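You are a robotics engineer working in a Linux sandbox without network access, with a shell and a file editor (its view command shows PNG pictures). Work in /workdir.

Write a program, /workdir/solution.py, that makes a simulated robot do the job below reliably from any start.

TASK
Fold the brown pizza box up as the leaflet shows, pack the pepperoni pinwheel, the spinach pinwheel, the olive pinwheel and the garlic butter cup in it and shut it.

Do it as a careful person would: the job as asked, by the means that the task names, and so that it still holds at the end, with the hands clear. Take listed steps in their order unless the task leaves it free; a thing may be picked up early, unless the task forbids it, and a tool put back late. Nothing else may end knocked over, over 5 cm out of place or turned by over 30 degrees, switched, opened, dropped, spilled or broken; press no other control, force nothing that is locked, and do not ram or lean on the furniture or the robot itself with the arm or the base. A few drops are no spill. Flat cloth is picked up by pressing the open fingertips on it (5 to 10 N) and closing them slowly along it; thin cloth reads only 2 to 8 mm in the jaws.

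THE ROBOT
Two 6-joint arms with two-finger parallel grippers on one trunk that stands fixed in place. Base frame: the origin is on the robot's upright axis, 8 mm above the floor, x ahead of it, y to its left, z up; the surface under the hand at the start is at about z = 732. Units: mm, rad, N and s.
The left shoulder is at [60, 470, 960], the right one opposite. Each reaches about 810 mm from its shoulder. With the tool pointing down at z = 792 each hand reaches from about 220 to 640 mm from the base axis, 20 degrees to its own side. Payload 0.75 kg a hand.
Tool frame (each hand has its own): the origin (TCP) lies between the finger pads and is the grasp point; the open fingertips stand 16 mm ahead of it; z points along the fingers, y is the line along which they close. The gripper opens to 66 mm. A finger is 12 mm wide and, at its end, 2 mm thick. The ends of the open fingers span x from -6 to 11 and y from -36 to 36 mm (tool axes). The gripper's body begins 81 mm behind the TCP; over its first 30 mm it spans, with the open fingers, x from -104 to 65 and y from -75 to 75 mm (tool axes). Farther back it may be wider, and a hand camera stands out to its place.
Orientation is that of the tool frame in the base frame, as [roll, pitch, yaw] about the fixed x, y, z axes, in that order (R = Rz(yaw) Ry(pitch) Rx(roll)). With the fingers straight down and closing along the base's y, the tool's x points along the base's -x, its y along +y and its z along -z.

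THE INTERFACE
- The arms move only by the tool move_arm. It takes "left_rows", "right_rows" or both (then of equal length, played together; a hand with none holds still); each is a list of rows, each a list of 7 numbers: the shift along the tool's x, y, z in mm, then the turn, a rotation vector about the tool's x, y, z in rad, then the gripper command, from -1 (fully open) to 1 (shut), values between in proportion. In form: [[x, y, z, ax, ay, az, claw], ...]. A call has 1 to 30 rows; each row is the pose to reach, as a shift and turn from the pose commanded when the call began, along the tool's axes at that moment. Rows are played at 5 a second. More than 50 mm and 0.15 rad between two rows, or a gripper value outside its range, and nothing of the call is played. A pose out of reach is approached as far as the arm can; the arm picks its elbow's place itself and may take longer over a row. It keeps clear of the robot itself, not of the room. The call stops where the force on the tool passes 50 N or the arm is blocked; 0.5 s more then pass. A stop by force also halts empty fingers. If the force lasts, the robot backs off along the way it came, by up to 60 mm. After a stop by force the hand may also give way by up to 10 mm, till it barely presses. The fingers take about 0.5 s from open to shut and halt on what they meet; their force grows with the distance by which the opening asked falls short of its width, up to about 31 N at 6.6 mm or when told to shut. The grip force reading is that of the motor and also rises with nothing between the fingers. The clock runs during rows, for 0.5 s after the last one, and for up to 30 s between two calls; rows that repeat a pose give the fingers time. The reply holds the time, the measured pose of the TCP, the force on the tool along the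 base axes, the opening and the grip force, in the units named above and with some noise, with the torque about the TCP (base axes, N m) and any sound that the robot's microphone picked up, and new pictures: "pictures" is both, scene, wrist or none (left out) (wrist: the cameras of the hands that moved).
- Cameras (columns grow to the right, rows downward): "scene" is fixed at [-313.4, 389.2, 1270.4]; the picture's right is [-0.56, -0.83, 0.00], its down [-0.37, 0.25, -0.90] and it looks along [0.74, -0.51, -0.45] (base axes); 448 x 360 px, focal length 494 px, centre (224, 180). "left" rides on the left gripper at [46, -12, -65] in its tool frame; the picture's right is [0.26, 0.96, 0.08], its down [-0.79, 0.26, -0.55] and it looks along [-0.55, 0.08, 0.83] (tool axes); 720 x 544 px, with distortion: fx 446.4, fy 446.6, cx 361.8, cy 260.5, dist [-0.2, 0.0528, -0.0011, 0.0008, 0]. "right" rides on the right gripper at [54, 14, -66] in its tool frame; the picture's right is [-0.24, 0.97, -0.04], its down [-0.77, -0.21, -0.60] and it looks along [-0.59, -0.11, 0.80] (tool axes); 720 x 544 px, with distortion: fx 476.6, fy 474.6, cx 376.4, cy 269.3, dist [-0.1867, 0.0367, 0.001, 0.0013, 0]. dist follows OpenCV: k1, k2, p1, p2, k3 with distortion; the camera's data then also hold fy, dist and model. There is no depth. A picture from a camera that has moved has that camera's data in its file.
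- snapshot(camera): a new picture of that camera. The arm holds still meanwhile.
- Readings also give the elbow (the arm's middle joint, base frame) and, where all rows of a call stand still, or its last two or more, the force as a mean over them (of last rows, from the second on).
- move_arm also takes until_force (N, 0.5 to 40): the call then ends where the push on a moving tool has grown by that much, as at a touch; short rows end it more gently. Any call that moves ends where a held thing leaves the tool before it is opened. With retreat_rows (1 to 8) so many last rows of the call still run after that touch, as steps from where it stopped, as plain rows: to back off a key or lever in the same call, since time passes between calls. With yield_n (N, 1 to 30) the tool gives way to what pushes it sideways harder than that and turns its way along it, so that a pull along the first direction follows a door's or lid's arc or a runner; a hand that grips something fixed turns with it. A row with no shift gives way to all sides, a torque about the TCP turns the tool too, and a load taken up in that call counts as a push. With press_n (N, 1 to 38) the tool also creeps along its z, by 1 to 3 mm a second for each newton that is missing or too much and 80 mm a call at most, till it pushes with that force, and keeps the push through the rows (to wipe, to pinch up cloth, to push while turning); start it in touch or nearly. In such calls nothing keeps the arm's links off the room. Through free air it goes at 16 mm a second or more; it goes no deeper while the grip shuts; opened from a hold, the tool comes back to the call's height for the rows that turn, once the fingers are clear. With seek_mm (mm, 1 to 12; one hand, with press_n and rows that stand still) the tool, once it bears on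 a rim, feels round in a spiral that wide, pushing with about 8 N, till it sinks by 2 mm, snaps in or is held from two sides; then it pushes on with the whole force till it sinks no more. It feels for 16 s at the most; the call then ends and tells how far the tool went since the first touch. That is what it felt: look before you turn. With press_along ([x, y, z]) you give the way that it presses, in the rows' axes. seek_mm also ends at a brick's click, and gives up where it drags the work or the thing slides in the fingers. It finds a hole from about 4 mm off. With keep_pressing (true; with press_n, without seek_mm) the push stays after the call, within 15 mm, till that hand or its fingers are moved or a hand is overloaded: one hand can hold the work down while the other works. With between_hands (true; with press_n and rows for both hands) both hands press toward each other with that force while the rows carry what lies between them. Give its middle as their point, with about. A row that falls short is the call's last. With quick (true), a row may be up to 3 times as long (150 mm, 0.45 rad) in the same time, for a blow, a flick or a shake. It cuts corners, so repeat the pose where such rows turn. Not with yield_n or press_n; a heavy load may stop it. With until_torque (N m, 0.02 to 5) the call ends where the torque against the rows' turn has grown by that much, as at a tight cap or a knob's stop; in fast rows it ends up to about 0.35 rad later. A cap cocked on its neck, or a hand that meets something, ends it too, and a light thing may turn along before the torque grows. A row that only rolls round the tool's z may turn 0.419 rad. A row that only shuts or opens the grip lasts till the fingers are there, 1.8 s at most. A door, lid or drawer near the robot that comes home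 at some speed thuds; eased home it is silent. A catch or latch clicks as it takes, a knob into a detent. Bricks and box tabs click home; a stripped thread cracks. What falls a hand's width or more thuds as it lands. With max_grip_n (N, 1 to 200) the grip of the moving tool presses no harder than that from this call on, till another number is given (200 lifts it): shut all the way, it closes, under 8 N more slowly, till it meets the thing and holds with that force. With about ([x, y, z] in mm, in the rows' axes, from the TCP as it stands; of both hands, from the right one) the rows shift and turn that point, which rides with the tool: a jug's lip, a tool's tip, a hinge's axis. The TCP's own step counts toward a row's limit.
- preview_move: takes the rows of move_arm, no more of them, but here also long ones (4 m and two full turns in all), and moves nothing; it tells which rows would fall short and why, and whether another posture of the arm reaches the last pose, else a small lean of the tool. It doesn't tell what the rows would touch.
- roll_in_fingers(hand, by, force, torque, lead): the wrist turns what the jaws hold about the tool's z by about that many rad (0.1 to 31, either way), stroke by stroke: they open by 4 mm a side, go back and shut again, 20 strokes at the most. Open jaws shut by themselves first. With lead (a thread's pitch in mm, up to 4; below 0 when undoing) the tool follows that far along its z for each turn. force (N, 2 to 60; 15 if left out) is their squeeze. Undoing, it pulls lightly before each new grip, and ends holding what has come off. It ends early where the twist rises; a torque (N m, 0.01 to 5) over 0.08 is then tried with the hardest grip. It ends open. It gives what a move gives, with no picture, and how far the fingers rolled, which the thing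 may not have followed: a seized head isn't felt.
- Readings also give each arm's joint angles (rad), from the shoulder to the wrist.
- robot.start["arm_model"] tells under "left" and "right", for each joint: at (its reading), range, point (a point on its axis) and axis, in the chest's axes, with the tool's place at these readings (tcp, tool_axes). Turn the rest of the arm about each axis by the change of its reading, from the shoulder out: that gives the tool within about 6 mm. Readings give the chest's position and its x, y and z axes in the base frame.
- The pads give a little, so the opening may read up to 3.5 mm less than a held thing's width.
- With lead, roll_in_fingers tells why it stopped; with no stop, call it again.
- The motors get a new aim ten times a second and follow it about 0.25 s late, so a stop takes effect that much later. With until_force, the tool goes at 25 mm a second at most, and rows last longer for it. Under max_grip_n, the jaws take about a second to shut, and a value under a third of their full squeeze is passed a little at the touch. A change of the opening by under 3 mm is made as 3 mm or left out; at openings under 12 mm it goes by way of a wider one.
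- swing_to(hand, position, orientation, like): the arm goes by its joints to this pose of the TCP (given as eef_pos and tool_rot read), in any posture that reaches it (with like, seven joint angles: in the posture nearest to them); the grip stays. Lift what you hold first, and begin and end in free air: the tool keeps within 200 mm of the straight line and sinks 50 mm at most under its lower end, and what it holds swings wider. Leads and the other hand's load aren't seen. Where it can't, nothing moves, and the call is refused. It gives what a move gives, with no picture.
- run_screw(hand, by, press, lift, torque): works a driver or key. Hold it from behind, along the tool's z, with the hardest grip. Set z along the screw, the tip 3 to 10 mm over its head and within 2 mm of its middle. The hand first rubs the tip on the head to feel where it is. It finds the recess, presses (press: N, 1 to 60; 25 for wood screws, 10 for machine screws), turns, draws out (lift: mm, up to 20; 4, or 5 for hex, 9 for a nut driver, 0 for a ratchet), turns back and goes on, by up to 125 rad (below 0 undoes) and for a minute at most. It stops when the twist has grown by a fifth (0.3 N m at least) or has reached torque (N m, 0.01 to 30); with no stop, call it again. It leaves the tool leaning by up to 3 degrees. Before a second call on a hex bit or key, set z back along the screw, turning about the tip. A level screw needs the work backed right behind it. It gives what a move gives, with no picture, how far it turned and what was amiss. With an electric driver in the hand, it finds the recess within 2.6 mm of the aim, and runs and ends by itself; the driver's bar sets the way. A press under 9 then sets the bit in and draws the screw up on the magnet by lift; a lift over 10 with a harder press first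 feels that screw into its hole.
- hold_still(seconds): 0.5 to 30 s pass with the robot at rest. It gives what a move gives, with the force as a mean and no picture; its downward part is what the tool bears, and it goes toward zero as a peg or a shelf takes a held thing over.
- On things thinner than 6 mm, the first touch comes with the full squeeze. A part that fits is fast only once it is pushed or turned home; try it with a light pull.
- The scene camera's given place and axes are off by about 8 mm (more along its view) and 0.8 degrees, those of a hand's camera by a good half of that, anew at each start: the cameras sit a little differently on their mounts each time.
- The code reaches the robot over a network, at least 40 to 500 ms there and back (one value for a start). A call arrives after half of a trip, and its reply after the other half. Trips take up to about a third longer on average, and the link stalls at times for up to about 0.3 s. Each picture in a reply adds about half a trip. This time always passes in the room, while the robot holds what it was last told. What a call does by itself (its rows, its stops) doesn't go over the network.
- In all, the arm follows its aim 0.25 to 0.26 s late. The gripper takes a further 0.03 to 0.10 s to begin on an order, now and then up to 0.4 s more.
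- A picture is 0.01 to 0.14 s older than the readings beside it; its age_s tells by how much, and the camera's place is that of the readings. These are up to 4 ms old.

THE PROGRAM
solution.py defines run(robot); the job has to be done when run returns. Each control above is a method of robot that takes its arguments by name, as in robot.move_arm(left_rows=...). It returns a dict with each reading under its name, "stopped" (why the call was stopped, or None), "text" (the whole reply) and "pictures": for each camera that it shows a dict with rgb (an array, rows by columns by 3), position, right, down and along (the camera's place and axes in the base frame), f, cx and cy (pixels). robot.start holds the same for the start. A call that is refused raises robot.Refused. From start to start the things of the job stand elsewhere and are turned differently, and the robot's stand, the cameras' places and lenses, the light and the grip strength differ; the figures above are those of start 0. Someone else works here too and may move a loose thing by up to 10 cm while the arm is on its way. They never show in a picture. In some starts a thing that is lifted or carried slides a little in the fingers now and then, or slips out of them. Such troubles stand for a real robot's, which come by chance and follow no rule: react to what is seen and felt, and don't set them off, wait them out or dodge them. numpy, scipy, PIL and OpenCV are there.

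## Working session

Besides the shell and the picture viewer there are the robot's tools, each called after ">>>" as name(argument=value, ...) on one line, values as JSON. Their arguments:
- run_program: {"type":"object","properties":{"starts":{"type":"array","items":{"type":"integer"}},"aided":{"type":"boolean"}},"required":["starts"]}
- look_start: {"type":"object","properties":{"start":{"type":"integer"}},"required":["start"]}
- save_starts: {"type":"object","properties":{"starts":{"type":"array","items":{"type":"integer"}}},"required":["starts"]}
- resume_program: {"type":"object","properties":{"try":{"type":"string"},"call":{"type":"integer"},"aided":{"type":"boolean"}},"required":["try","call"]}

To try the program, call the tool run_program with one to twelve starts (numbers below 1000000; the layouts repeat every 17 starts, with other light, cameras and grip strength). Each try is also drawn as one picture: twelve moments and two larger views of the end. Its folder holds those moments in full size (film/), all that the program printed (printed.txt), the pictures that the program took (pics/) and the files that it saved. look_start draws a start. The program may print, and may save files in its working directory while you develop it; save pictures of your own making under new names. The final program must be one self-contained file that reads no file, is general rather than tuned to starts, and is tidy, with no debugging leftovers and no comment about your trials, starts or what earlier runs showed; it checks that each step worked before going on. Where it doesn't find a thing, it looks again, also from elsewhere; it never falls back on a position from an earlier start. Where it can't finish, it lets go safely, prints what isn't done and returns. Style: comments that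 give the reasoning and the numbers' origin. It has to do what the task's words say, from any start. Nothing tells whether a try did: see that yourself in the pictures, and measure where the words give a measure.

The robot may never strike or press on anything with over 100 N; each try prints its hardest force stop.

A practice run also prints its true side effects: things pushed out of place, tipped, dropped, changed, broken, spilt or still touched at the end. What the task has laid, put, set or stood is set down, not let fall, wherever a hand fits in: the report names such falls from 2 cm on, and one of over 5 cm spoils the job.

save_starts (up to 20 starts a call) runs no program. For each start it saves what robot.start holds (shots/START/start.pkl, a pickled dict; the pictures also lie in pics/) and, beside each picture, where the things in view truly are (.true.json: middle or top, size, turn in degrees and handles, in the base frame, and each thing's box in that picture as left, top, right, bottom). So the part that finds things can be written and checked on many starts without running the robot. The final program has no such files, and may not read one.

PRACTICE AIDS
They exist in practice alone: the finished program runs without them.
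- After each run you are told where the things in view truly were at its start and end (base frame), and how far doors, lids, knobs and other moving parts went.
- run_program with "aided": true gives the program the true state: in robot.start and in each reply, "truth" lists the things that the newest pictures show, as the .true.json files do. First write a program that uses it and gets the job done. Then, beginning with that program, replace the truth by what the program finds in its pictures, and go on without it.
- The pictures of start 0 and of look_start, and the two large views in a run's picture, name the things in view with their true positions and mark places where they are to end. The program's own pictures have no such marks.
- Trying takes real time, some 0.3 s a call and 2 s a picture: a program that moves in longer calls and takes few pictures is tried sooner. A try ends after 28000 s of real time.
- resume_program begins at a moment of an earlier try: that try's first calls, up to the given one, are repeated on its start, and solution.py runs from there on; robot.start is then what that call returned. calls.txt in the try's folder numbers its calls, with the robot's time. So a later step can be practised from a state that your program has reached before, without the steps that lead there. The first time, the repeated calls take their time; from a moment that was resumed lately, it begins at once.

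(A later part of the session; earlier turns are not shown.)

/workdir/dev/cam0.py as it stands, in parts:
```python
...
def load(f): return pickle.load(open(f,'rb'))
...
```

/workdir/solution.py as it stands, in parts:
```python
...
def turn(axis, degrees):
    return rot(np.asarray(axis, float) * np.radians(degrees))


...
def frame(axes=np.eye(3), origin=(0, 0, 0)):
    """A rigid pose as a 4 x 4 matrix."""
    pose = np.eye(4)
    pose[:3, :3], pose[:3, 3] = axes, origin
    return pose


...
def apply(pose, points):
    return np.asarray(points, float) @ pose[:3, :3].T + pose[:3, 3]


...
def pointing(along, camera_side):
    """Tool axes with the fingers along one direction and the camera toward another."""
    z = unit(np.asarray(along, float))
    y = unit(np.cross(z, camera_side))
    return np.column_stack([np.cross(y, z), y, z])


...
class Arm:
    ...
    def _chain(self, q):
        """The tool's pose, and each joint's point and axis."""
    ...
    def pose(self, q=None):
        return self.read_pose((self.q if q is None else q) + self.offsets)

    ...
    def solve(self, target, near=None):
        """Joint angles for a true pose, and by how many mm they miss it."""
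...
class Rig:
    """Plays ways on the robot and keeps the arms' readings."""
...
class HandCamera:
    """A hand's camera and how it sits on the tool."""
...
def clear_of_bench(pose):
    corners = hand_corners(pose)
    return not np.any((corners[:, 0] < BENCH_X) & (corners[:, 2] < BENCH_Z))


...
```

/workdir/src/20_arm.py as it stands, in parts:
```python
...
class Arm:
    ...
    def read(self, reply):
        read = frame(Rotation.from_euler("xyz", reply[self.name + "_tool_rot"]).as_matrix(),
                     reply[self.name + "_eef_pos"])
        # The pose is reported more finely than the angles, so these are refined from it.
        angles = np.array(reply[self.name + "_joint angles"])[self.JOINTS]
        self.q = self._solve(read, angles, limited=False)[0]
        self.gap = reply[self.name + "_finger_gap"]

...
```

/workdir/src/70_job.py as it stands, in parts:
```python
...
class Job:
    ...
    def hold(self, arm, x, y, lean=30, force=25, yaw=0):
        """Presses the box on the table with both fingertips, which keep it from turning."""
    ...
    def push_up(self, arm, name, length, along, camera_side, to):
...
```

```bash
cd /workdir && cat src/70_job.py dev/dev.py dev/dbg.py dev/cal_tmp.py
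```

```text
# --------------------------------------------------------------------------- the job

BENCH_X, BENCH_Z = 186, 858  # the robot keeps its hands out of x < 175, z < 850; the rest is for joint offsets


def hand_corners(pose):
    """Corners of the hand's rail, its camera and the housing opposite."""
    blocks = (((-33, 33), (-75, 75), (-110, -81)), ((40, 65), (-26, 26), (-85, -58)),
              ((-104, -55), (-24, 24), (-135, -93)))
    return apply(pose, [(x, y, z) for xs, ys, zs in blocks for x in xs for y in ys for z in zs])


def clear_of_bench(pose):
    corners = hand_corners(pose)
    return not np.any((corners[:, 0] < BENCH_X) & (corners[:, 2] < BENCH_Z))


def leaning(toward, degrees, camera_side):
    """Tool axes with the fingers down and the hand's body leaning toward a level direction."""
    return pointing(-sin(degrees) * unit(toward) - cos(degrees) * Z, camera_side)


class Job:
    def __init__(self, robot):
        self.rig = Rig(robot)
        self.left, self.right = (self.rig.arms[name] for name in HANDS)
        self.cameras = {arm: HandCamera(self.rig, arm) for arm in (self.left, self.right)}
        self.play = self.rig.play
        self.box = None
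        self.parked = []
        self.springback = 18

    @property
    def table(self):
        return self.box.pose[2, 3] - HALF_CARD

    def rest_way(self, arm):
        way = Way(arm)
        if way.end[2, 3] < self.table + 110:
            way.by(-way.end[:3, 2] * 5, push=0 * Z)
            toward = unit((arm.points[0] - way.end[:3, 3]) * (1, 1, 0))
            way.by((self.table + 110 - way.end[2, 3]) * Z + 10 * toward, 150)
        return way.swing(frame(pointing(-Z, X), (350, np.sign(arm.points[0, 1]) * 330, 930)))

    # ---- food

    def grasps(self, arm, point):
        """Tool poses that take a round thing at this point by its sides, the most upright first."""
        outward = unit((point - arm.points[0]) * (1, 1, 0))
        for lean in (0, 8, -8, 16, -16, 24, 30):
            for yaw in (0, 25, -25, 50, -50, 75, -75):
                ahead = turn(Z, yaw) @ outward
                axes = leaning(-ahead, lean, ahead)
                pose = frame(axes, point - axes @ vec(3, 0, 6))
                if clear_of_bench(pose) and all(arm.solve(shift(move) @ pose)[1] < 0.1
                                                for move in (12 * outward, 50 * Z + 12 * outward)):
                    yield pose

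    def carry(self, arm, source, target, height=28):
        grasp = next(self.grasps(arm, source))
        self.play(Way(arm).swing(shift(60 * Z) @ grasp, OPEN).line(shift(45 * Z) @ grasp))
        seen = self.food_near(arm, source)
        grasp, source = shift(seen - source) @ grasp, seen
        self.play(Way(arm).line(shift(25 * Z) @ grasp).line(grasp, 40))
        self.play(Way(arm).stay(1, opening=0).stay(4), max_grip_n=4.5)
        self.note(f"grip {arm.gap} {self.rig.reply[arm.name + '_grasp_force']}")
        a, b = ((p - arm.points[0])[:2] for p in (source, target))
        for extra in (0, 25, -25, 50, -50):
            yaw = np.degrees(np.arctan2(b[1], b[0]) - np.arctan2(a[1], a[0])) + extra
            place = shift(target - source) @ hinge(source, Z, yaw) @ grasp
            if clear_of_bench(place):
                break
        self.play(Way(arm).by(height * Z, 60).line(shift(height * Z) @ place, 150).line(place, 40))
        self.note(f"placed {arm.gap}")
        self.play(Way(arm).stay(1, opening=OPEN).stay(2).by(60 * Z))

    def clear_table(self):
        food = self.find_food()
        spots = [vec(x, y, self.table + 14) for x, y in ((560, 370), (470, 370), (300, 370), (570, 280))]
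        food.sort(key=lambda p: -p[1])
        for point, spot in zip(food, spots):
            if next(self.grasps(self.left, point), None) is None:
                between = vec(360, 20, point[2])
                self.play(self.rest_way(self.left))
                self.carry(self.right, point, between)
                self.play(self.rest_way(self.right))
                point = between
            self.carry(self.left, point, spot)
            self.parked.append(spot)
        self.play(self.rest_way(self.left))

    # ---- holding and moving the box

    def hold(self, arm, x, y, lean=30, force=25, yaw=0):
        """Presses the box on the table with both fingertips, which keep it from turning."""
        behind = turn(Z, yaw) @ Y * np.sign(arm.points[0, 1])
        pose = self.box.pose @ tip_at((x, y, HALF_CARD + 5 * sin(lean)), leaning(behind, lean, -behind))
        way = Way(arm)
        if np.linalg.norm(way.end[:3, 3] - pose[:3, 3]) > 200:
            way.swing(shift(90 * Z) @ pose, OPEN)
        else:
            way.stay(2, push=0 * Z).by(15 * Z)
        self.play(way.line(shift(15 * Z) @ pose).line(pose, 30).stay(3, push=-force * Z))

    def slide_box(self, x, y, yaw):
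        """Slides the box under the right hand, which holds it, to a place."""
        goal = frame(turn(Z, yaw), (x, y, self.box.pose[2, 3]))
        way = Way(self.right)
        self.play(way.stay(1, push=-9 * Z).line(goal @ inverse(self.box.pose) @ way.end, 70))
        self.box.pose = goal

    def fetch_box(self):
        self.hold(self.right, -45, 45, force=9)
        self.look(self.right)
        self.slide_box(345, 60, 0)
        self.look(self.right)

    # ---- folding

    def crease(self, name, along):
        """A frame on a crease: x points out along the unfolded panel, z to where it folds."""
        panel = PANELS[name]
        out = np.cross(Z, panel.axis)
        axes = np.column_stack([out, np.cross(Z, out), Z])
        return self.box.panel(panel.parent) @ frame(axes, panel.point + np.abs(panel.axis) * along)

    def scoop(self, name, along, camera_side, lean=12):
        """A function that gives the pose with the outer fingertip at (out, up) from a crease."""
        crease = self.crease(name, along)
        axes = leaning(crease[:3, 0], lean, self.box.pose[:3, :3] @ camera_side)
        side = OPEN / 2 * np.sign(axes[:, 1] @ crease[:3, 0])
        return lambda out, up: tip_at(apply(crease, (out, 0, up)), axes, side)

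    def prise_up(self, arm, name, length, along, camera_side, to=48, force=13):
        at, axes = self.scoop(name, along, camera_side), self.crease(name, along)[:3, :3]
        way = Way(arm).line(at(length + 9, 12)).line(at(length + 9, -2), 30).stay(2, push=-8 * Z)
        way.line(at(length, -2), 20).stay(2, push=axes @ (-force, 0, -8))
        self.play(way)
        self.trace(arm, "edge", name, along)
        for angle in np.linspace(0, to, 9)[1:]:
            way = Way(arm) if angle == to / 8 else way
            way.line(at(length * cos(angle) + sin(angle), length * sin(angle) - cos(angle)), 40,
                     push=axes @ turn(-Y, angle) @ (-force, 0, 3))
        self.play(way)
        self.trace(arm, "prised", name, along)
        self.play(Way(arm).line(at(length + 12, length * sin(to)), 60, push=0 * Z))
        self.box.angles[name] = to - self.springback

    def push_up(self, arm, name, length, along, camera_side, to):
        at, begin = self.scoop(name, along, camera_side), self.box.angles[name]
        depth = min(14, length * sin(begin) - 3)

        def touching(angle):
            bend = max(angle, 78)
            return (length * cos(angle) + HALF_CARD * sin(angle) - depth * cos(bend),
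                    length * sin(angle) - HALF_CARD * cos(angle) - depth * sin(bend))

        out, up = touching(begin)
        way = Way(arm).line(at(out + 12, up + 25)).line(at(out + 12, up)).line(at(out, up), 30)
        for angle in np.linspace(begin, to, int((to - begin) / 8) + 2):
            out, up = touching(angle)
            way.line(at(out - 3 * cos(min(angle, 90)), up), 50,
                     push=self.crease(name, along)[:3, :3] @ turn(-Y, angle) @ (0, 0, 4))
        self.play(way.stay(2))
        self.trace(arm, f"pushed to {to}", name, along)
        self.play(Way(arm).line(at(out + 32, up), 60, push=0 * Z).by(35 * Z))
        self.box.angles[name] = to - self.springback

    def raise_side(self, name, along):
        length = SIDE_EDGE - SIDE
        self.play(Way(self.left).swing(self.scoop(name, along, -Y)(length, 90), OPEN))
        self.look(self.left)
        for _ in range(3):
            if self.box.angles[name] < 12:
                self.prise_up(self.left, name, length, along, -Y)
                self.look(self.left)
        for to in (70, 90, 100, 106, 112, 118, 124, 130):
            if self.box.angles[name] < 86:
                self.push_up(self.left, name, length, along, -Y, to)
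                self.look(self.left)

    def raise_far_side(self):
        self.hold(self.right, -45, 45)
        self.raise_side("far side", 65)
        self.play(self.rest_way(self.left))

    def raise_near_side(self):
        self.hold(self.right, 35, -10, force=9)
        self.slide_box(400, 50, -6)
        self.play(Way(self.right).stay(3, push=-25 * Z))
        self.raise_side("near side", 20)
        self.play(self.rest_way(self.left))

import os,sys,traceback,base64
class Dev(Job):
    """Truth-driven perception, logging and checkpoints."""
    def __init__(s,robot):
        s.spy=robot if hasattr(robot,'mock') else Spy(robot)
        if not all(h in s.spy.start['pictures'] for h in HANDS):
            s.spy.start=dict(s.spy.start,pictures={h:s.spy.snapshot(camera=h)['pictures'][h] for h in HANDS})
        super().__init__(s.spy); s.E=np.eye(4); s.nv=0
    def note(s,t): s.spy.say(t)
    def trace(s,a,t,name=None,along=0):
        F=inverse(s.crease(name,along) if name else s.box.pose); sd=a.gap/2*np.sign((F@a.pose())[0,1]) if name else 0
        s.spy.say(f"  {t} tip {apply(F@a.pose(),TIP+sd*Y)} aim {apply(F@a.pose(a.aim),TIP+sd*Y)} F {np.array(s.rig.reply[a.name+'_force']).round()} gap {a.gap}")
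    def calibrate(s):
        t=s.spy.tb.pose; s.box=Box(calibrate(s.rig,{a.name:c for a,c in s.cameras.items()},t)); s.E=s.box.pose@inverse(t)
        s.play(s.rest_way(s.left),s.rest_way(s.right))
    def tfood(s): return {t['name']:vec(*apply(s.E,t['centre'])[:2],s.table+14) for t in s.spy.truth if 'pinw' in t['name'] or 'cup' in t['name']}
    def find_food(s):
        s.spy.snapshot(camera='scene'); f=s.tfood()
        for p in ((330,100,950),(450,150,950)):
            if len(f)<4: s.play(Way(s.left).swing(frame(pointing(-Z,X),p))); s.keep(s.left,'food'); f.update(s.tfood())
        return list(f.values())
    def keep(s,arm,tag):
        pic=s.spy.snapshot(camera=arm.name)['pictures'][arm.name]; v=s.cameras[arm].view(pic); s.nv+=1
        pickle.dump(dict(pic=pic,pose=v.pose,blind=v.blind>0,tpose=s.E@s.spy.tb.pose,tang=s.spy.tb.angles,seen=s.spy.tb.seen,pose0=s.box.pose,ang0=s.box.angles,hands={a.name:(a.pose(),a.gap) for a in s.cameras},arm=arm.name,truth=s.spy.truth,E=s.E),open(f'v{s.spy.n+BASE:04d}_{tag}.pkl','wb'))
    def food_near(s,arm,p):
        s.keep(arm,'food'); return min(s.tfood().values(),key=lambda q:np.linalg.norm(q-p))
    def look(s,arm,*a,**k):
        s.spy.snapshot(camera='scene'); s.keep(arm,'box'); t=s.spy.tb
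        s.box=Box(s.E@t.pose,{k:(t.angles[k] if k in t.seen else v) for k,v in s.box.angles.items()}); s.spy.say('look')
    def state(s): return dict(cal={a.name:(a.offsets,inverse(c.reported_mount)@c.mount,a.command,a.aim,a.heading,a.trim,a.push,a.opening) for a,c in s.cameras.items()},box=s.box and (s.box.pose,s.box.angles),other={k:getattr(s,k) for k in ('E','parked','springback')})
    def restore(s,st):
        for a,c in s.cameras.items(): a.offsets,m,a.command,a.aim,a.heading,a.trim,a.push,a.opening=st['cal'][a.name]; c.mount=c.reported_mount@m
        s.box=st['box'] and Box(*st['box']); s.__dict__.update(st['other'])
def run(robot):
    try:
        j=Dev(robot)
        if STATE: j.restore(pickle.loads(base64.b64decode(STATE)))
        else:
            for a in j.cameras: j.rig.anchor(a)
        for st in STEPS:
            print('STEP',st,'call',j.spy.n+BASE); getattr(j,st)()
            j.rig._take(j.spy.hold_still(seconds=.5))
            pickle.dump((j.spy.n+BASE,j.state()),open(f'after_{st}.pkl','wb'))
        j.spy.say('END')
    except Exception: print(traceback.format_exc()[-1200:])
    print(' '*3500)
import pickle, zlib
np.set_printoptions(precision=1, suppress=True, linewidth=200)
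TN={'left side':'far side','right side':'near side','left front ear':'far front ear','right front ear':'near front ear','left back ear':'far back ear','right back ear':'near back ear','front wall':'front','wall top':'top','inner wall':'inner','back wall':'back','lid':'lid','left lid wing':'far wing','right lid wing':'near wing','lid flap':'flap'}
AB={'far side':'fS','near side':'nS','far front ear':'fFE','near front ear':'nFE','far back ear':'fBE','near back ear':'nBE','far wing':'fW','near wing':'nW'}
def true_box(truth, prev=None):
    T={t['name']:t for t in truth}; ang=dict(prev.angles) if prev else dict.fromkeys(PANELS,0.)
    for a,b in TN.items():
        if 'brown pizza box '+a in T: ang[b]=T['brown pizza box '+a]['now']
    if 'brown pizza box' in T:
        b=T['brown pizza box']; pose=frame(turn(Z,b['yaw']-180),b['centre']); tilt=b['tilt']
    else: pose=prev.pose if prev else np.eye(4); tilt=-1
    if tilt==0:
        b0=Box(np.eye(4),ang); P=[np.zeros(3)]; Q=[b['centre']]
        for a,n in TN.items():
            t=T.get('brown pizza box '+a)
            if t and PANELS[n].parent=='floor': P.append(PANELS[n].point); Q.append(t['pivot'])
            elif t and n in('top','inner','lid','flap') and abs(ang['front' if n in('top','inner') else 'back'])<1: P.append(apply(b0.panel(n),PANELS[n].point)); Q.append(t['pivot'])
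        r=least_squares(lambda x:np.r_[(apply(pose@nudge(np.r_[x[:3],0,0,x[3]]),P)-Q).ravel(),x[3]*.06],np.zeros(4)).x; pose=pose@nudge(np.r_[r[:3],0,0,r[3]])
    B=Box(pose,ang); B.tilt=tilt; B.seen=[b for a,b in TN.items() if 'brown pizza box '+a in T]
    return B
class Spy:
    """Wraps the robot: logs every reply, keeps the truth."""
    def __init__(s, robot):
        s.r=robot; s.start=robot.start; s.Refused=robot.Refused; s.n=0; s.log=[]; s.tb=None; s.last=robot.start; s.note('start',{},robot.start); s.n=0
    def note(s,name,kw,o):
        s.n+=1
        if o.get('truth'): s.tb=true_box(o['truth'],s.tb); s.truth=o['truth']
        if 'clock' in o: s.last=o
        odd=[l for l in o['text'].split('\n') if not l.startswith(('left_','right_','chest','clock','left joints','right joints','taken','pictures'))]
        if odd: print('   #',s.n,odd)
    def __getattr__(s,name):
        def f(**kw):
            o=getattr(s.r,name)(**kw); s.note(name,kw,o); return o
        return f
    def say(s,tag=''):
        b=s.tb
        if b is None: print(f'[{s.n} {s.last["clock"]:.0f}s] {tag}'); return
        print(f'[{s.n} {s.last["clock"]:.0f}s] {tag} |',*b.pose[:3,3].round().astype(int),'yaw %.0f'%np.degrees(rotvec(b.pose[:3,:3])[2]),f'tilt {b.tilt}' if b.tilt else '',' '.join(f'{AB.get(k,k)}{"=" if k in b.seen else "?"}{v:.0f}' for k,v in b.angles.items() if abs(v)>.7))
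def flat_edges(view, pose, rng):
    P=[];N=[]
    for name,pn in PANELS.items():
        for i in pn.cuts:
            if name in ('front','back') or ('ear' in name and i==4): continue
            n=max(1,int(np.linalg.norm(pn.sides[i])/5))
            for f in (np.arange(n)+.5)/n:
                p=pn.corners[i]+pn.sides[i]*f
                if name=='inner' and i==2:
                    if 30<abs(p[0])<70:
                        if not 36<abs(p[0])<64: continue
                        p=p+3*Y
                P.append(p); N.append(pn.normals[i])
    P=apply(pose,P); N=np.array(N)@pose[:3,:3].T
    P[:,2]+=np.where(((view.pose[:3,3]-P)*N).sum(1)>0,-1.5,1.5)
    uv,n=view.across(P,np.cross(Z,N)); n*=np.sign(((view.project(P+N*.5)-uv)*n).sum(1))[:,None]
    g=uv[:,None]+n[:,None]*np.arange(-rng,rng+1.)[:,None]
    pr=sample(view.warmth,g); bad=sample(view.blind,g,1)
    d=(pr[:,:-2]-pr[:,2:])*((bad[:,:-2]+bad[:,2:])==0); off,hh=peak(d); ok=(hh>.05)&(bad[:,rng-3:rng+4].sum(1)==0)
    return apply(inverse(pose),P[ok]),(uv+n*off[:,None])[ok],n[ok]
def calibrate(rig,cams,pose):
    views=[]
    for h,sg in (('right',-1),('left',1)):
        arm=rig.arms[h]; oth=rig.arms['left' if h=='right' else 'right']
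        rig.play(Way(oth).swing(frame(pointing(-Z,-X),(330,-sg*450,960))))
        for tv,lean,side,roll,dist in ((0,20,0,-150,330),(40,45,20,-80,280),(0,0,0,0,330),(-40,40,-20,70,280),(0,50,0,140,330)):
            tgt=apply(pose,(0,tv+(60 if h=='left' else -20),0)); az=np.degrees(np.arctan2(tgt[1]-sg*470,tgt[0]-60))
            for extra in (0,10,20,30):
                R=turn(Z,az)@turn(Y,-lean-extra)@turn(X,side)@turn(Z,roll)@pointing(-Z,-X)
                m=cams[h].mount; T=frame(R,tgt-R@m[:3,2]*dist-R@m[:3,3])
                if arm.solve(T)[1]<.1 and T[2,3]>pose[2,3]+70: break
            else: print('skip',h,roll); continue
            rig.play(Way(arm).swing(T).stay(1)); views.append(cams[h].look())
    FE=[v.camera.finger_edges(v) for v in views]
    x=np.zeros(28); pose0=pose
    def unpack(x):
        for i,h in enumerate(HANDS):
            rig.arms[h].offsets=x[12*i:12*i+6]/1000; cams[h].mount=cams[h].reported_mount@nudge(x[12*i+6:12*i+12])
        return pose0@nudge(np.r_[x[24:27],0,0,x[27]])
    sig=np.r_[np.tile([8,6,6,25,25,25,3.5,3.5,3.5,6,6,6],2),50,50,50,100]
    for rng,sc in ((50,15),(30,6),(16,3),(8,1.5),(5,.7)):
        E=[flat_edges(v,pose,rng) for v in views]
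        def res(x):
            B=unpack(x); out=[x/sig*sc*2]
            for v,(P,m,n),(Pf,mf,nf) in zip(views,E,FE):
                out.append(((v.project(apply(B,P),v.camera.arm.pose(v.q)@v.camera.mount)-m)*n).sum(1))
                out.append(((v.project(Pf,v.camera.mount)-mf)*nf).sum(1)*.3)
            return np.concatenate(out)
        r=least_squares(res,x,loss='soft_l1',f_scale=sc,max_nfev=12); x=r.x; pose=unpack(x)
        for v in views: v.camera.place(v)
    print('cal med %.2f'%np.median(abs(r.fun)),x[:12],x[12:24],x[24:],[len(e[0]) for e in E])
    print('CAL=',x[:24].round(2).tolist()); print('POSE=',pose.round(5).tolist())
    return pose
def setup(robot,CAL=None):
    spy=Spy(robot); rig=Rig(spy)
    if 'left' not in rig.reply['pictures'] or 'right' not in rig.reply['pictures']:
        rig.reply=dict(rig.reply,pictures={h:spy.snapshot(camera=h)['pictures'][h] for h in HANDS})
    cams={h:HandCamera(rig,rig.arms[h]) for h in HANDS}
    for i,h in enumerate(HANDS):
        rig.arms[h].opening=rig.arms[h].gap
        rig.anchor(rig.arms[h])
        if CAL: x=np.array(CAL); rig.arms[h].offsets=x[12*i:12*i+6]/1000; cams[h].mount=cams[h].reported_mount@nudge(x[12*i+6:12*i+12])
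    return spy,rig,cams
```

```bash
cd /workdir && python3 - <<'E'
import re
s=open('src/70_job.py').read()
s=s.replace("self.push_up(self.left, name, length, along, -Y, to)","self.push_up(self.left, name, length, min(along + 35, 80), -Y, to)")
s=s.replace("self.hold(self.right, -45, 45)","self.hold(self.right, -50, 40)")
open('src/70_job.py','w').write(s)
E
./mk calibrate,clear_table,fetch_box,raise_far_side,raise_near_side && ./mock
```

```text
fetch_box
raise_far_side
   [('push_up', 668), ('raise_side', 683)] {'hands': 27.89}
   [('push_up', 670), ('raise_side', 683)] {'hands': 27.89}
   [('push_up', 668), ('raise_side', 683)] {'hands': 21.96}
   [('push_up', 670), ('raise_side', 683)] {'hands': 21.96}
   [('push_up', 668), ('raise_side', 683)] {'hands': 18.46}
   [('push_up', 670), ('raise_side', 683)] {'hands': 18.46}
raise_near_side
   [('prise_up', 642), ('raise_side', 679)] {'bench': 7.31}
seconds 143.8
```

>>> run_program(starts=[7,12,16], aided=true)

```text
start 7: the program ran to its end; ended at 2 s after 2 calls; force stops 0; side effects: none; picture: runs/012_start7/film.png
truly, at the start (base frame, mm): brown pizza box middle [450.0, -235.0, 743.0], turned 176.0 degrees; pepperoni pinwheel middle [432.0, 153.0, 752.0], turned 10.0 degrees; brown pizza box inside top [450.0, -237.0, 745.0], turned 176.0 degrees; spinach pinwheel middle [550.0, 144.0, 752.0], turned 178.0 degrees; olive pinwheel middle [624.0, 138.0, 752.0], turned 91.0 degrees; garlic butter cup middle [331.0, 94.0, 752.0], turned -84.0 degrees; brown pizza box right side middle [333.0, -227.0, 743.0], turned to 0.0 degrees (shut 90.0, open 0.0); brown pizza box back wall middle [441.0, -357.0, 743.0], turned to -0.0 degrees (shut 90.0, open 0.0); brown pizza box front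 wall middle [459.0, -113.0, 743.0], turned to -0.0 degrees (shut 90.0, open 0.0); brown pizza box left side middle [567.0, -244.0, 743.0], turned to 0.0 degrees (shut 90.0, open 0.0); brown pizza box right back ear middle [325.0, -348.0, 743.0], turned to 0.0 degrees (shut 90.0, open 0.0); brown pizza box right front ear middle [342.0, -105.0, 743.0], turned to -0.0 degrees (shut 90.0, open 0.0); brown pizza box wall top middle [461.0, -85.0, 743.0], turned to -0.0 degrees (shut 90.0, open 0.0); brown pizza box left back ear middle [558.0, -365.0, 743.0], turned to 0.0 degrees (shut 90.0, open 0.0); brown pizza box inner wall middle [463.0, -56.0, 743.0], turned to 0.0 degrees (shut 90.0, open 0.0); brown pizza box left front ear middle [576.0, -122.0, 743.0], turned to -0.0 degrees (shut 90.0, open 0.0)
truly, at the end (base frame, mm): brown pizza box middle [450.0, -235.0, 743.0], turned 176.0 degrees; pepperoni pinwheel middle [432.0, 153.0, 752.0], turned 10.0 degrees; brown pizza box inside top [450.0, -237.0, 745.0], turned 176.0 degrees; spinach pinwheel middle [550.0, 144.0, 752.0], turned 178.0 degrees; olive pinwheel middle [624.0, 138.0, 752.0], turned 91.0 degrees; garlic butter cup middle [331.0, 94.0, 752.0], turned -84.0 degrees; brown pizza box right side middle [333.0, -227.0, 743.0], turned to 0.0 degrees (shut 90.0, open 0.0); brown pizza box back wall middle [441.0, -357.0, 743.0], turned to -0.0 degrees (shut 90.0, open 0.0); brown pizza box front wall middle [459.0, -113.0, 743.0], turned to -0.0 degrees (shut 90.0, open 0.0); brown pizza box left side middle [567.0, -244.0, 743.0], turned to 0.0 degrees (shut 90.0, open 0.0); brown pizza box right back ear middle [325.0, -348.0, 743.0], turned to 0.0 degrees (shut 90.0, open 0.0); brown pizza box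 right front ear middle [342.0, -105.0, 743.0], turned to -0.0 degrees (shut 90.0, open 0.0); brown pizza box wall top middle [461.0, -85.0, 743.0], turned to -0.0 degrees (shut 90.0, open 0.0); brown pizza box left back ear middle [558.0, -365.0, 743.0], turned to 0.0 degrees (shut 90.0, open 0.0); brown pizza box inner wall middle [463.0, -56.0, 743.0], turned to 0.0 degrees (shut 90.0, open 0.0); brown pizza box left front ear middle [576.0, -122.0, 743.0], turned to -0.0 degrees (shut 90.0, open 0.0)
truly, parts that move: brown pizza box right side turns from 90 (shut) to 0 (open) degrees: 0 at the start, 0 to 0 on the way, 0 at the end; brown pizza box back wall turns from 90 (shut) to 0 (open) degrees: -0 at the start, -0 to -0 on the way, -0 at the end; brown pizza box front wall turns from 90 (shut) to 0 (open) degrees: -0 at the start, -0 to -0 on the way, -0 at the end; brown pizza box left side turns from 90 (shut) to 0 (open) degrees: 0 at the start, 0 to 0 on the way, 0 at the end; brown pizza box right back ear turns from 90 (shut) to 0 (open) degrees: 0 at the start, 0 to 0 on the way, 0 at the end; brown pizza box right front ear turns from 90 (shut) to 0 (open) degrees: -0 at the start, -0 to -0 on the way, -0 at the end; brown pizza box wall top turns from 90 (shut) to 0 (open) degrees: -0 at the start, -0 to -0 on the way, -0 at the end; brown pizza box left back ear turns from 90 (shut) to 0 (open) degrees: 0 at the start, 0 to 0 on the way, 0 at the end

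start 12: the program ran to its end; ended at 2 s after 2 calls; force stops 0; side effects: none; picture: runs/012_start12/film.png
truly, at the start (base frame, mm): brown pizza box middle [317.0, -238.0, 732.0], turned -179.0 degrees; pepperoni pinwheel middle [260.0, 156.0, 740.0], turned 62.0 degrees; brown pizza box inside top [317.0, -240.0, 733.0], turned -179.0 degrees; spinach pinwheel middle [506.0, -52.0, 740.0], turned 142.0 degrees; olive pinwheel middle [354.0, 138.0, 740.0], turned 163.0 degrees; garlic butter cup middle [500.0, 40.0, 740.0], turned 139.0 degrees; brown pizza box left side middle [435.0, -235.0, 732.0], turned to 0.0 degrees (shut 90.0, open 0.0); brown pizza box left back ear middle [437.0, -357.0, 732.0], turned to 0.0 degrees (shut 90.0, open 0.0); brown pizza box back wall middle [321.0, -361.0, 732.0], turned to -0.0 degrees (shut 90.0, open 0.0); brown pizza box left front ear middle [431.0, -113.0, 732.0], turned to -0.0 degrees (shut 90.0, open 0.0); brown pizza box front wall middle [314.0, -116.0, 732.0], turned to -0.0 degrees (shut 90.0, open 0.0); brown pizza box inner wall middle [313.0, -59.0, 732.0], turned to 0.0 degrees (shut 90.0, open 0.0); brown pizza box wall top middle [314.0, -87.0, 732.0], turned to -0.0 degrees (shut 90.0, open 0.0); brown pizza box right side middle [200.0, -241.0, 732.0], turned to -0.0 degrees (shut 90.0, open 0.0); brown pizza box left lid wing middle [431.0, -478.0, 732.0], turned to 0.0 degrees (shut 90.0, open 0.0); brown pizza box right back ear middle [204.0, -363.0, 732.0], turned to 0.0 degrees (shut 90.0, open 0.0)
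truly, at the end (base frame, mm): brown pizza box middle [317.0, -238.0, 732.0], turned -179.0 degrees; pepperoni pinwheel middle [260.0, 156.0, 740.0], turned 62.0 degrees; brown pizza box inside top [317.0, -240.0, 733.0], turned -179.0 degrees; spinach pinwheel middle [506.0, -52.0, 740.0], turned 142.0 degrees; olive pinwheel middle [354.0, 138.0, 740.0], turned 163.0 degrees; garlic butter cup middle [500.0, 40.0, 740.0], turned 139.0 degrees; brown pizza box left side middle [435.0, -235.0, 732.0], turned to 0.0 degrees (shut 90.0, open 0.0); brown pizza box left back ear middle [437.0, -357.0, 732.0], turned to 0.0 degrees (shut 90.0, open 0.0); brown pizza box back wall middle [321.0, -361.0, 732.0], turned to -0.0 degrees (shut 90.0, open 0.0); brown pizza box left front ear middle [431.0, -113.0, 732.0], turned to -0.0 degrees (shut 90.0, open 0.0); brown pizza box front wall middle [314.0, -116.0, 732.0], turned to -0.0 degrees (shut 90.0, open 0.0); brown pizza box inner wall middle [313.0, -59.0, 732.0], turned to 0.0 degrees (shut 90.0, open 0.0); brown pizza box right side middle [200.0, -241.0, 732.0], turned to -0.0 degrees (shut 90.0, open 0.0); brown pizza box wall top middle [314.0, -87.0, 732.0], turned to -0.0 degrees (shut 90.0, open 0.0); brown pizza box left lid wing middle [431.0, -478.0, 732.0], turned to 0.0 degrees (shut 90.0, open 0.0); brown pizza box right back ear middle [204.0, -363.0, 732.0], turned to 0.0 degrees (shut 90.0, open 0.0)
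truly, parts that move: brown pizza box left side turns from 90 (shut) to 0 (open) degrees: 0 at the start, 0 to 0 on the way, 0 at the end; brown pizza box left back ear turns from 90 (shut) to 0 (open) degrees: 0 at the start, 0 to 0 on the way, 0 at the end; brown pizza box back wall turns from 90 (shut) to 0 (open) degrees: -0 at the start, -0 to -0 on the way, -0 at the end; brown pizza box left front ear turns from 90 (shut) to 0 (open) degrees: -0 at the start, -0 to -0 on the way, -0 at the end; brown pizza box front wall turns from 90 (shut) to 0 (open) degrees: -0 at the start, -0 to -0 on the way, -0 at the end; brown pizza box inner wall turns from 90 (shut) to 0 (open) degrees: 0 at the start, 0 to 0 on the way, 0 at the end; brown pizza box wall top turns from 90 (shut) to 0 (open) degrees: -0 at the start, -0 to -0 on the way, -0 at the end; brown pizza box right side turns from 90 (shut) to 0 (open) degrees: -0 at the start, -0 to -0 on the way, -0 at the end

start 16: the program ran to its end; ended at 2 s after 2 calls; force stops 0; side effects: none; picture: runs/012_start16/film.png
truly, at the start (base frame, mm): brown pizza box middle [320.0, -168.0, 750.0], turned -178.0 degrees; pepperoni pinwheel middle [511.0, 148.0, 759.0], turned -9.0 degrees; brown pizza box inside top [320.0, -170.0, 751.0], turned -178.0 degrees; spinach pinwheel middle [319.0, 66.0, 759.0], turned -29.0 degrees; olive pinwheel middle [441.0, 13.0, 759.0], turned -143.0 degrees; garlic butter cup middle [423.0, 157.0, 759.0], turned 50.0 degrees; brown pizza box inner wall middle [314.0, 12.0, 750.0], turned to 0.0 degrees (shut 90.0, open 0.0); brown pizza box wall top middle [315.0, -17.0, 750.0], turned to -0.0 degrees (shut 90.0, open 0.0); brown pizza box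 front wall middle [316.0, -46.0, 750.0], turned to -0.0 degrees (shut 90.0, open 0.0); brown pizza box left front ear middle [433.0, -41.0, 750.0], turned to -0.0 degrees (shut 90.0, open 0.0); brown pizza box right front ear middle [199.0, -50.0, 750.0], turned to -0.0 degrees (shut 90.0, open 0.0); brown pizza box right side middle [203.0, -172.0, 750.0], turned to 0.0 degrees (shut 90.0, open 0.0); brown pizza box left side middle [437.0, -164.0, 750.0], turned to 0.0 degrees (shut 90.0, open 0.0); brown pizza box back wall middle [325.0, -290.0, 750.0], turned to -0.0 degrees (shut 90.0, open 0.0); brown pizza box right back ear middle [208.0, -294.0, 750.0], turned to 0.0 degrees (shut 90.0, open 0.0); brown pizza box left back ear middle [442.0, -285.0, 750.0], turned to 0.0 degrees (shut 90.0, open 0.0)
truly, at the end (base frame, mm): brown pizza box middle [320.0, -168.0, 750.0], turned -178.0 degrees; pepperoni pinwheel middle [511.0, 148.0, 759.0], turned -9.0 degrees; brown pizza box inside top [320.0, -170.0, 751.0], turned -178.0 degrees; spinach pinwheel middle [319.0, 66.0, 759.0], turned -29.0 degrees; olive pinwheel middle [441.0, 13.0, 759.0], turned -143.0 degrees; garlic butter cup middle [423.0, 157.0, 759.0], turned 50.0 degrees; brown pizza box inner wall middle [314.0, 12.0, 750.0], turned to 0.0 degrees (shut 90.0, open 0.0); brown pizza box wall top middle [315.0, -17.0, 750.0], turned to -0.0 degrees (shut 90.0, open 0.0); brown pizza box front wall middle [316.0, -46.0, 750.0], turned to -0.0 degrees (shut 90.0, open 0.0); brown pizza box left front ear middle [433.0, -41.0, 750.0], turned to -0.0 degrees (shut 90.0, open 0.0); brown pizza box right front ear middle [199.0, -50.0, 750.0], turned to -0.0 degrees (shut 90.0, open 0.0); brown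 pizza box right side middle [203.0, -172.0, 750.0], turned to 0.0 degrees (shut 90.0, open 0.0); brown pizza box left side middle [437.0, -164.0, 750.0], turned to 0.0 degrees (shut 90.0, open 0.0); brown pizza box back wall middle [325.0, -290.0, 750.0], turned to -0.0 degrees (shut 90.0, open 0.0); brown pizza box right back ear middle [208.0, -294.0, 750.0], turned to 0.0 degrees (shut 90.0, open 0.0); brown pizza box left back ear middle [442.0, -285.0, 750.0], turned to 0.0 degrees (shut 90.0, open 0.0)
truly, parts that move: brown pizza box inner wall turns from 90 (shut) to 0 (open) degrees: 0 at the start, 0 to 0 on the way, 0 at the end; brown pizza box wall top turns from 90 (shut) to 0 (open) degrees: -0 at the start, -0 to -0 on the way, -0 at the end; brown pizza box front wall turns from 90 (shut) to 0 (open) degrees: -0 at the start, -0 to -0 on the way, -0 at the end; brown pizza box left front ear turns from 90 (shut) to 0 (open) degrees: -0 at the start, -0 to -0 on the way, -0 at the end; brown pizza box right front ear turns from 90 (shut) to 0 (open) degrees: -0 at the start, -0 to -0 on the way, -0 at the end; brown pizza box right side turns from 90 (shut) to 0 (open) degrees: 0 at the start, 0 to 0 on the way, 0 at the end; brown pizza box left side turns from 90 (shut) to 0 (open) degrees: 0 at the start, 0 to 0 on the way, 0 at the end; brown pizza box back wall turns from 90 (shut) to 0 (open) degrees: -0 at the start, -0 to -0 on the way, -0 at the end
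```

```bash
cd /workdir && ./pr | head -20
```

```text
== runs/012_start12
Traceback (most recent call last):
 File "solution.py", line 839, in run
 print('STEP',st,'call',j.spy.n+BASE); getattr(j,st)()
 ~~~~~~~^~~~~
TypeError: unsupported operand type(s) for +: 'function' and 'int'
== runs/012_start16
Traceback (most recent call last):
 File "solution.py", line 839, in run
 print('STEP',st,'call',j.spy.n+BASE); getattr(j,st)()
 ~~~~~~~^~~~~
TypeError: unsupported operand type(s) for +: 'function' and 'int'
== runs/012_start7
Traceback (most recent call last):
 File "solution.py", line 839, in run
 print('STEP',st,'call',j.spy.n+BASE); getattr(j,st)()
 ~~~~~~~^~~~~
TypeError: unsupported operand type(s) for +: 'function' and 'int'
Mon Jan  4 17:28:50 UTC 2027
```

```bash
cd /workdir && sed -i "s/hasattr(robot,'mock')/type(robot).__name__=='MR'/" dev/dev.py && ./mk calibrate,clear_table,fetch_box,raise_far_side,raise_near_side && ./mock | tail -1
```

```text
seconds 143.8
```

>>> run_program(starts=[7,16], aided=true)

```text
start 7: the program ran to its end; ended at 37 s after 14 calls; force stops 0; side effects: none; picture: runs/013_start7/film.png
truly, at the start (base frame, mm): brown pizza box middle [450.0, -235.0, 743.0], turned 176.0 degrees; pepperoni pinwheel middle [432.0, 153.0, 752.0], turned 10.0 degrees; brown pizza box inside top [450.0, -237.0, 745.0], turned 176.0 degrees; spinach pinwheel middle [550.0, 144.0, 752.0], turned 178.0 degrees; olive pinwheel middle [624.0, 138.0, 752.0], turned 91.0 degrees; garlic butter cup middle [331.0, 94.0, 752.0], turned -84.0 degrees; brown pizza box right side middle [333.0, -227.0, 743.0], turned to 0.0 degrees (shut 90.0, open 0.0); brown pizza box back wall middle [441.0, -357.0, 743.0], turned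 to -0.0 degrees (shut 90.0, open 0.0); brown pizza box front wall middle [459.0, -113.0, 743.0], turned to -0.0 degrees (shut 90.0, open 0.0); brown pizza box left side middle [567.0, -244.0, 743.0], turned to 0.0 degrees (shut 90.0, open 0.0); brown pizza box right back ear middle [325.0, -348.0, 743.0], turned to 0.0 degrees (shut 90.0, open 0.0); brown pizza box right front ear middle [342.0, -105.0, 743.0], turned to -0.0 degrees (shut 90.0, open 0.0); brown pizza box wall top middle [461.0, -85.0, 743.0], turned to -0.0 degrees (shut 90.0, open 0.0); brown pizza box left back ear middle [558.0, -365.0, 743.0], turned to 0.0 degrees (shut 90.0, open 0.0); brown pizza box inner wall middle [463.0, -56.0, 743.0], turned to 0.0 degrees (shut 90.0, open 0.0); brown pizza box left front ear middle [576.0, -122.0, 743.0], turned to -0.0 degrees (shut 90.0, open 0.0)
truly, at the end (base frame, mm): brown pizza box middle [450.0, -235.0, 743.0], turned 176.0 degrees; pepperoni pinwheel middle [432.0, 153.0, 752.0], turned 10.0 degrees; brown pizza box inside top [450.0, -237.0, 745.0], turned 176.0 degrees; spinach pinwheel middle [550.0, 144.0, 752.0], turned 178.0 degrees; olive pinwheel middle [624.0, 138.0, 752.0], turned 91.0 degrees; garlic butter cup middle [331.0, 94.0, 752.0], turned -84.0 degrees; brown pizza box right lid wing middle [326.0, -470.0, 743.0], turned to 0.0 degrees (shut 90.0, open 0.0); brown pizza box right back ear middle [325.0, -348.0, 743.0], turned to 0.0 degrees (shut 90.0, open 0.0); brown pizza box lid middle [433.0, -474.0, 743.0], turned to 0.0 degrees (shut 90.0, open 0.0); brown pizza box back wall middle [441.0, -357.0, 743.0], turned to -0.0 degrees (shut 90.0, open 0.0); brown pizza box right side middle [333.0, -227.0, 743.0],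 turned to 0.0 degrees (shut 90.0, open 0.0); brown pizza box lid flap middle [425.0, -586.0, 743.0], turned to 0.0 degrees (shut 90.0, open 0.0); brown pizza box left lid wing middle [539.0, -485.0, 743.0], turned to 0.0 degrees (shut 90.0, open 0.0); brown pizza box left back ear middle [558.0, -365.0, 743.0], turned to 0.0 degrees (shut 90.0, open 0.0); brown pizza box right front ear middle [342.0, -105.0, 743.0], turned to -0.0 degrees (shut 90.0, open 0.0); brown pizza box left side middle [567.0, -244.0, 743.0], turned to 0.0 degrees (shut 90.0, open 0.0)
truly, parts that move: brown pizza box right side turns from 90 (shut) to 0 (open) degrees: 0 at the start, 0 to 0 on the way, 0 at the end; brown pizza box back wall turns from 90 (shut) to 0 (open) degrees: -0 at the start, -0 to -0 on the way, -0 at the end; brown pizza box front wall turns from 90 (shut) to 0 (open) degrees: -0 at the start, -0 to -0 on the way, -0 at the end; brown pizza box left side turns from 90 (shut) to 0 (open) degrees: 0 at the start, 0 to 0 on the way, 0 at the end; brown pizza box right back ear turns from 90 (shut) to 0 (open) degrees: 0 at the start, 0 to 0 on the way, 0 at the end; brown pizza box right front ear turns from 90 (shut) to 0 (open) degrees: -0 at the start, -0 to -0 on the way, -0 at the end; brown pizza box wall top turns from 90 (shut) to 0 (open) degrees: -0 at the start, -0 to -0 on the way, -0 at the end; brown pizza box left back ear turns from 90 (shut) to 0 (open) degrees: 0 at the start, 0 to 0 on the way, 0 at the end

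start 16: the program ran to its end; ended at 27 s after 11 calls; force stops 0; side effects: none; picture: runs/013_start16/film.png
truly, at the start (base frame, mm): brown pizza box middle [320.0, -168.0, 750.0], turned -178.0 degrees; pepperoni pinwheel middle [511.0, 148.0, 759.0], turned -9.0 degrees; brown pizza box inside top [320.0, -170.0, 751.0], turned -178.0 degrees; spinach pinwheel middle [319.0, 66.0, 759.0], turned -29.0 degrees; olive pinwheel middle [441.0, 13.0, 759.0], turned -143.0 degrees; garlic butter cup middle [423.0, 157.0, 759.0], turned 50.0 degrees; brown pizza box inner wall middle [314.0, 12.0, 750.0], turned to 0.0 degrees (shut 90.0, open 0.0); brown pizza box wall top middle [315.0, -17.0, 750.0], turned to -0.0 degrees (shut 90.0, open 0.0); brown pizza box front wall middle [316.0, -46.0, 750.0], turned to -0.0 degrees (shut 90.0, open 0.0); brown pizza box left front ear middle [433.0, -41.0, 750.0], turned to -0.0 degrees (shut 90.0, open 0.0); brown pizza box right front ear middle [199.0, -50.0, 750.0], turned to -0.0 degrees (shut 90.0, open 0.0); brown pizza box right side middle [203.0, -172.0, 750.0], turned to 0.0 degrees (shut 90.0, open 0.0); brown pizza box left side middle [437.0, -164.0, 750.0], turned to 0.0 degrees (shut 90.0, open 0.0); brown pizza box back wall middle [325.0, -290.0, 750.0], turned to -0.0 degrees (shut 90.0, open 0.0); brown pizza box right back ear middle [208.0, -294.0, 750.0], turned to 0.0 degrees (shut 90.0, open 0.0); brown pizza box left back ear middle [442.0, -285.0, 750.0], turned to 0.0 degrees (shut 90.0, open 0.0)
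truly, at the end (base frame, mm): brown pizza box middle [320.0, -168.0, 750.0], turned -178.0 degrees; pepperoni pinwheel middle [511.0, 148.0, 759.0], turned -9.0 degrees; brown pizza box inside top [320.0, -170.0, 751.0], turned -178.0 degrees; spinach pinwheel middle [319.0, 66.0, 759.0], turned -29.0 degrees; olive pinwheel middle [441.0, 13.0, 759.0], turned -143.0 degrees; garlic butter cup middle [423.0, 157.0, 759.0], turned 50.0 degrees; brown pizza box right back ear middle [208.0, -294.0, 750.0], turned to 0.0 degrees (shut 90.0, open 0.0); brown pizza box right lid wing middle [222.0, -414.0, 750.0], turned to 0.0 degrees (shut 90.0, open 0.0); brown pizza box back wall middle [325.0, -290.0, 750.0], turned to -0.0 degrees (shut 90.0, open 0.0); brown pizza box lid middle [329.0, -407.0, 750.0], turned to 0.0 degrees (shut 90.0, open 0.0); brown pizza box right side middle [203.0, -172.0, 750.0], turned to 0.0 degrees (shut 90.0, open 0.0); brown pizza box lid flap middle [333.0, -519.0, 750.0], turned to 0.0 degrees (shut 90.0, open 0.0); brown pizza box left back ear middle [442.0, -285.0, 750.0], turned to 0.0 degrees (shut 90.0, open 0.0); brown pizza box left lid wing middle [436.0, -407.0, 750.0], turned to 0.0 degrees (shut 90.0, open 0.0); brown pizza box right front ear middle [199.0, -50.0, 750.0], turned to -0.0 degrees (shut 90.0, open 0.0); brown pizza box left side middle [437.0, -164.0, 750.0], turned to 0.0 degrees (shut 90.0, open 0.0)
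truly, parts that move: brown pizza box inner wall turns from 90 (shut) to 0 (open) degrees: 0 at the start, 0 to 0 on the way, 0 at the end; brown pizza box wall top turns from 90 (shut) to 0 (open) degrees: -0 at the start, -0 to -0 on the way, -0 at the end; brown pizza box front wall turns from 90 (shut) to 0 (open) degrees: -0 at the start, -0 to -0 on the way, -0 at the end; brown pizza box left front ear turns from 90 (shut) to 0 (open) degrees: -0 at the start, -0 to -0 on the way, -0 at the end; brown pizza box right front ear turns from 90 (shut) to 0 (open) degrees: -0 at the start, -0 to -0 on the way, -0 at the end; brown pizza box right side turns from 90 (shut) to 0 (open) degrees: 0 at the start, 0 to 0 on the way, 0 at the end; brown pizza box left side turns from 90 (shut) to 0 (open) degrees: 0 at the start, 0 to 0 on the way, 0 at the end; brown pizza box back wall turns from 90 (shut) to 0 (open) degrees: -0 at the start, -0 to -0 on the way, -0 at the end
```

```bash
cd /workdir && ./pr '#|skip|Fail|==' | head -30
```

```text
== runs/013_start16
 # 11 ["right hand out of reach, approached as far as the arm can: row 14 (row 14: the arm would meet the robot's body; short by 8.0 mm and 0.07 rad)"]
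 raise Failed(self.reply["text"])
<run_path>.Failed: clock: 26.8
== runs/013_start7
 # 14 ["right hand out of reach, approached as far as the arm can: row 1 (row 1: the arm would meet the robot's body; short by 2.0 mm and 0.07 rad)"]
 raise Failed(self.reply["text"])
<run_path>.Failed: clock: 36.9
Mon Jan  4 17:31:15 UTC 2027
```

```bash
cd /workdir && cat > /tmp/t.py <<'E'
import sys,pickle
exec(open('/workdir/solution.py').read())
for s,c in((7,(450,-235,743,-4)),(16,(320,-168,750,2))):
    st=pickle.load(open(f'shots/{s}/start.pkl','rb')); 
    class R: start=st
    rig=Rig(R); h='right'; sg=-1; arm=rig.arms[h]; cam=HandCamera(rig,arm); pose=frame(turn(Z,c[3]),c[:3])
    print(arm.limits.T, arm.points, arm.zero)
    for tv,lean,side,roll,dist in ((0,20,0,-150,330),(40,45,20,-80,280),(0,0,0,0,330),(-40,40,-20,70,280),(0,50,0,140,330)):
        tgt=apply(pose,(0,tv+(60 if h=='left' else -20),0)); az=np.degrees(np.arctan2(tgt[1]-sg*470,tgt[0]-60))
        for extra in (0,10,20,30):
            Rm=turn(Z,az)@turn(Y,-lean-extra)@turn(X,side)@turn(Z,roll)@pointing(-Z,-X)
            m=cam.mount; T=frame(Rm,tgt-Rm@m[:3,2]*dist-Rm@m[:3,3])
            if arm.solve(T)[1]<.1 and T[2,3]>pose[2,3]+70: break
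        q=arm.solve(T)[0]; print(s,roll,extra,T[:3,3],q.round(2).tolist(),clear_of_bench(T),arm._chain(q)[1][[2,4]].ravel())
E
python3 /tmp/t.py; tail -4 runs/013_start7/calls.txt | cut -c1-300; grep -E 'right_(eef|joint|tool)' runs/013_start*/printed.txt
```

```text
[[-3.  -1.7  0.3 -3.  -1.8 -3. ]
 [ 3.   1.1  3.   3.   2.1  3. ]] [[  60.1 -469.9  911.8]
 [  60.1 -469.9  959.9]
 [ 177.4 -395.8 1232.5]
 [ 344.9 -289.9 1205.2]
 [ 428.7 -237.  1191.6]
 [ 427.4 -238.  1086.9]] [ 0.6  0.3  1.4 -0.   1.4  0.6]
7 -150 0 [ 486.9 -228.3  984.8] [0.52, 0.24, 1.55, -0.0, 1.0, 2.63] True [ 172.3 -406.1 1237.2  427.1 -261.4 1172.5]
7 -80 0 [ 341.1 -250.7  901.6] [0.41, -0.09, 2.53, 1.64, 0.47, -0.38] True [  90.1 -457.  1264.   267.3 -380.4 1034.2]
7 0 0 [ 322.2 -257.4  954.4] [0.68, -0.01, 1.94, 0.0, 1.21, 0.17] True [ 104.3 -434.1 1260.4  322.3 -257.4 1154.1]
7 70 0 [ 288.2 -369.7  833.3] [0.9, -0.03, 2.85, -1.8, 0.64, 1.07] False [  90.9 -431.4 1261.8  150.2 -357.3  977.1]
7 140 0 [ 390.5 -421.   915.4] [-0.13, -0.21, 2.61, 1.63, 0.47, 1.77] True [  56.2 -469.4 1265.8  256.5 -495.  1043.8]
[[-3.  -1.7  0.3 -3.  -1.8 -3. ]
 [ 3.   1.1  3.   3.   2.1  3. ]] [[  60.  -470.   911.8]
 [  60.  -470.   959.8]
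 [ 119.  -368.2 1242.1]
 [ 219.1 -195.7 1256.4]
 [ 269.2 -109.4 1263.6]
 [ 268.5 -110.5 1158.9]] [1.  0.2 1.3 0.  1.7 1. ]
16 -150 0 [ 337.6 -147.5  988.1] [0.87, 0.03, 1.82, -0.02, 0.94, 2.67] True [ 104.4 -417.7 1257.8  291.1 -197.8 1175.7]
16 -80 0 [ 222.7 -222.   898.7] [0.65, -0.26, 2.73, 1.62, 0.51, -0.42] True [  43.2 -482.8 1264.9  192.7 -368.2 1031.4]
16 0 0 [ 210.4 -238.   959.6] [1.0, -0.21, 2.14, 0.0, 1.21, 0.17] True [  57.8 -473.3 1265.6  210.5 -238.  1159.3]
16 70 0 [ 205.3 -345.7  847.1] [1.46, -0.3, 3.01, -1.44, 0.72, 0.9] False [  56.5 -500.4 1264.1   70.3 -377.2  990.9]
16 140 0 [ 314.9 -352.9  927.1] [0.03, -0.43, 2.74, 1.37, 0.59, 1.94] True [ -10.9 -472.2 1257.3  210.9 -465.2 1055.4]
11 28.6 s move_arm
12 28.9 s snapshot
13 35.9 s move_arm
14 36.9 s move_arm
runs/013_start16/printed.txt:right_eef_pos: [222.9, -330.0, 867.1]
runs/013_start16/printed.txt:right_tool_rot: [-2.349, 0.031, -1.476]
runs/013_start16/printed.txt:right_joint angles: [1.396, -0.297, 0.0, 2.896, -1.307, 0.782, 0.836]
runs/013_start7/printed.txt:right_eef_pos: [223.3, -430.9, 805.6]
runs/013_start7/printed.txt:right_tool_rot: [-3.016, 0.149, 2.573]
runs/013_start7/printed.txt:right_joint angles: [0.463, -0.11, 0.0, 2.751, -0.361, 0.565, 1.353]
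```

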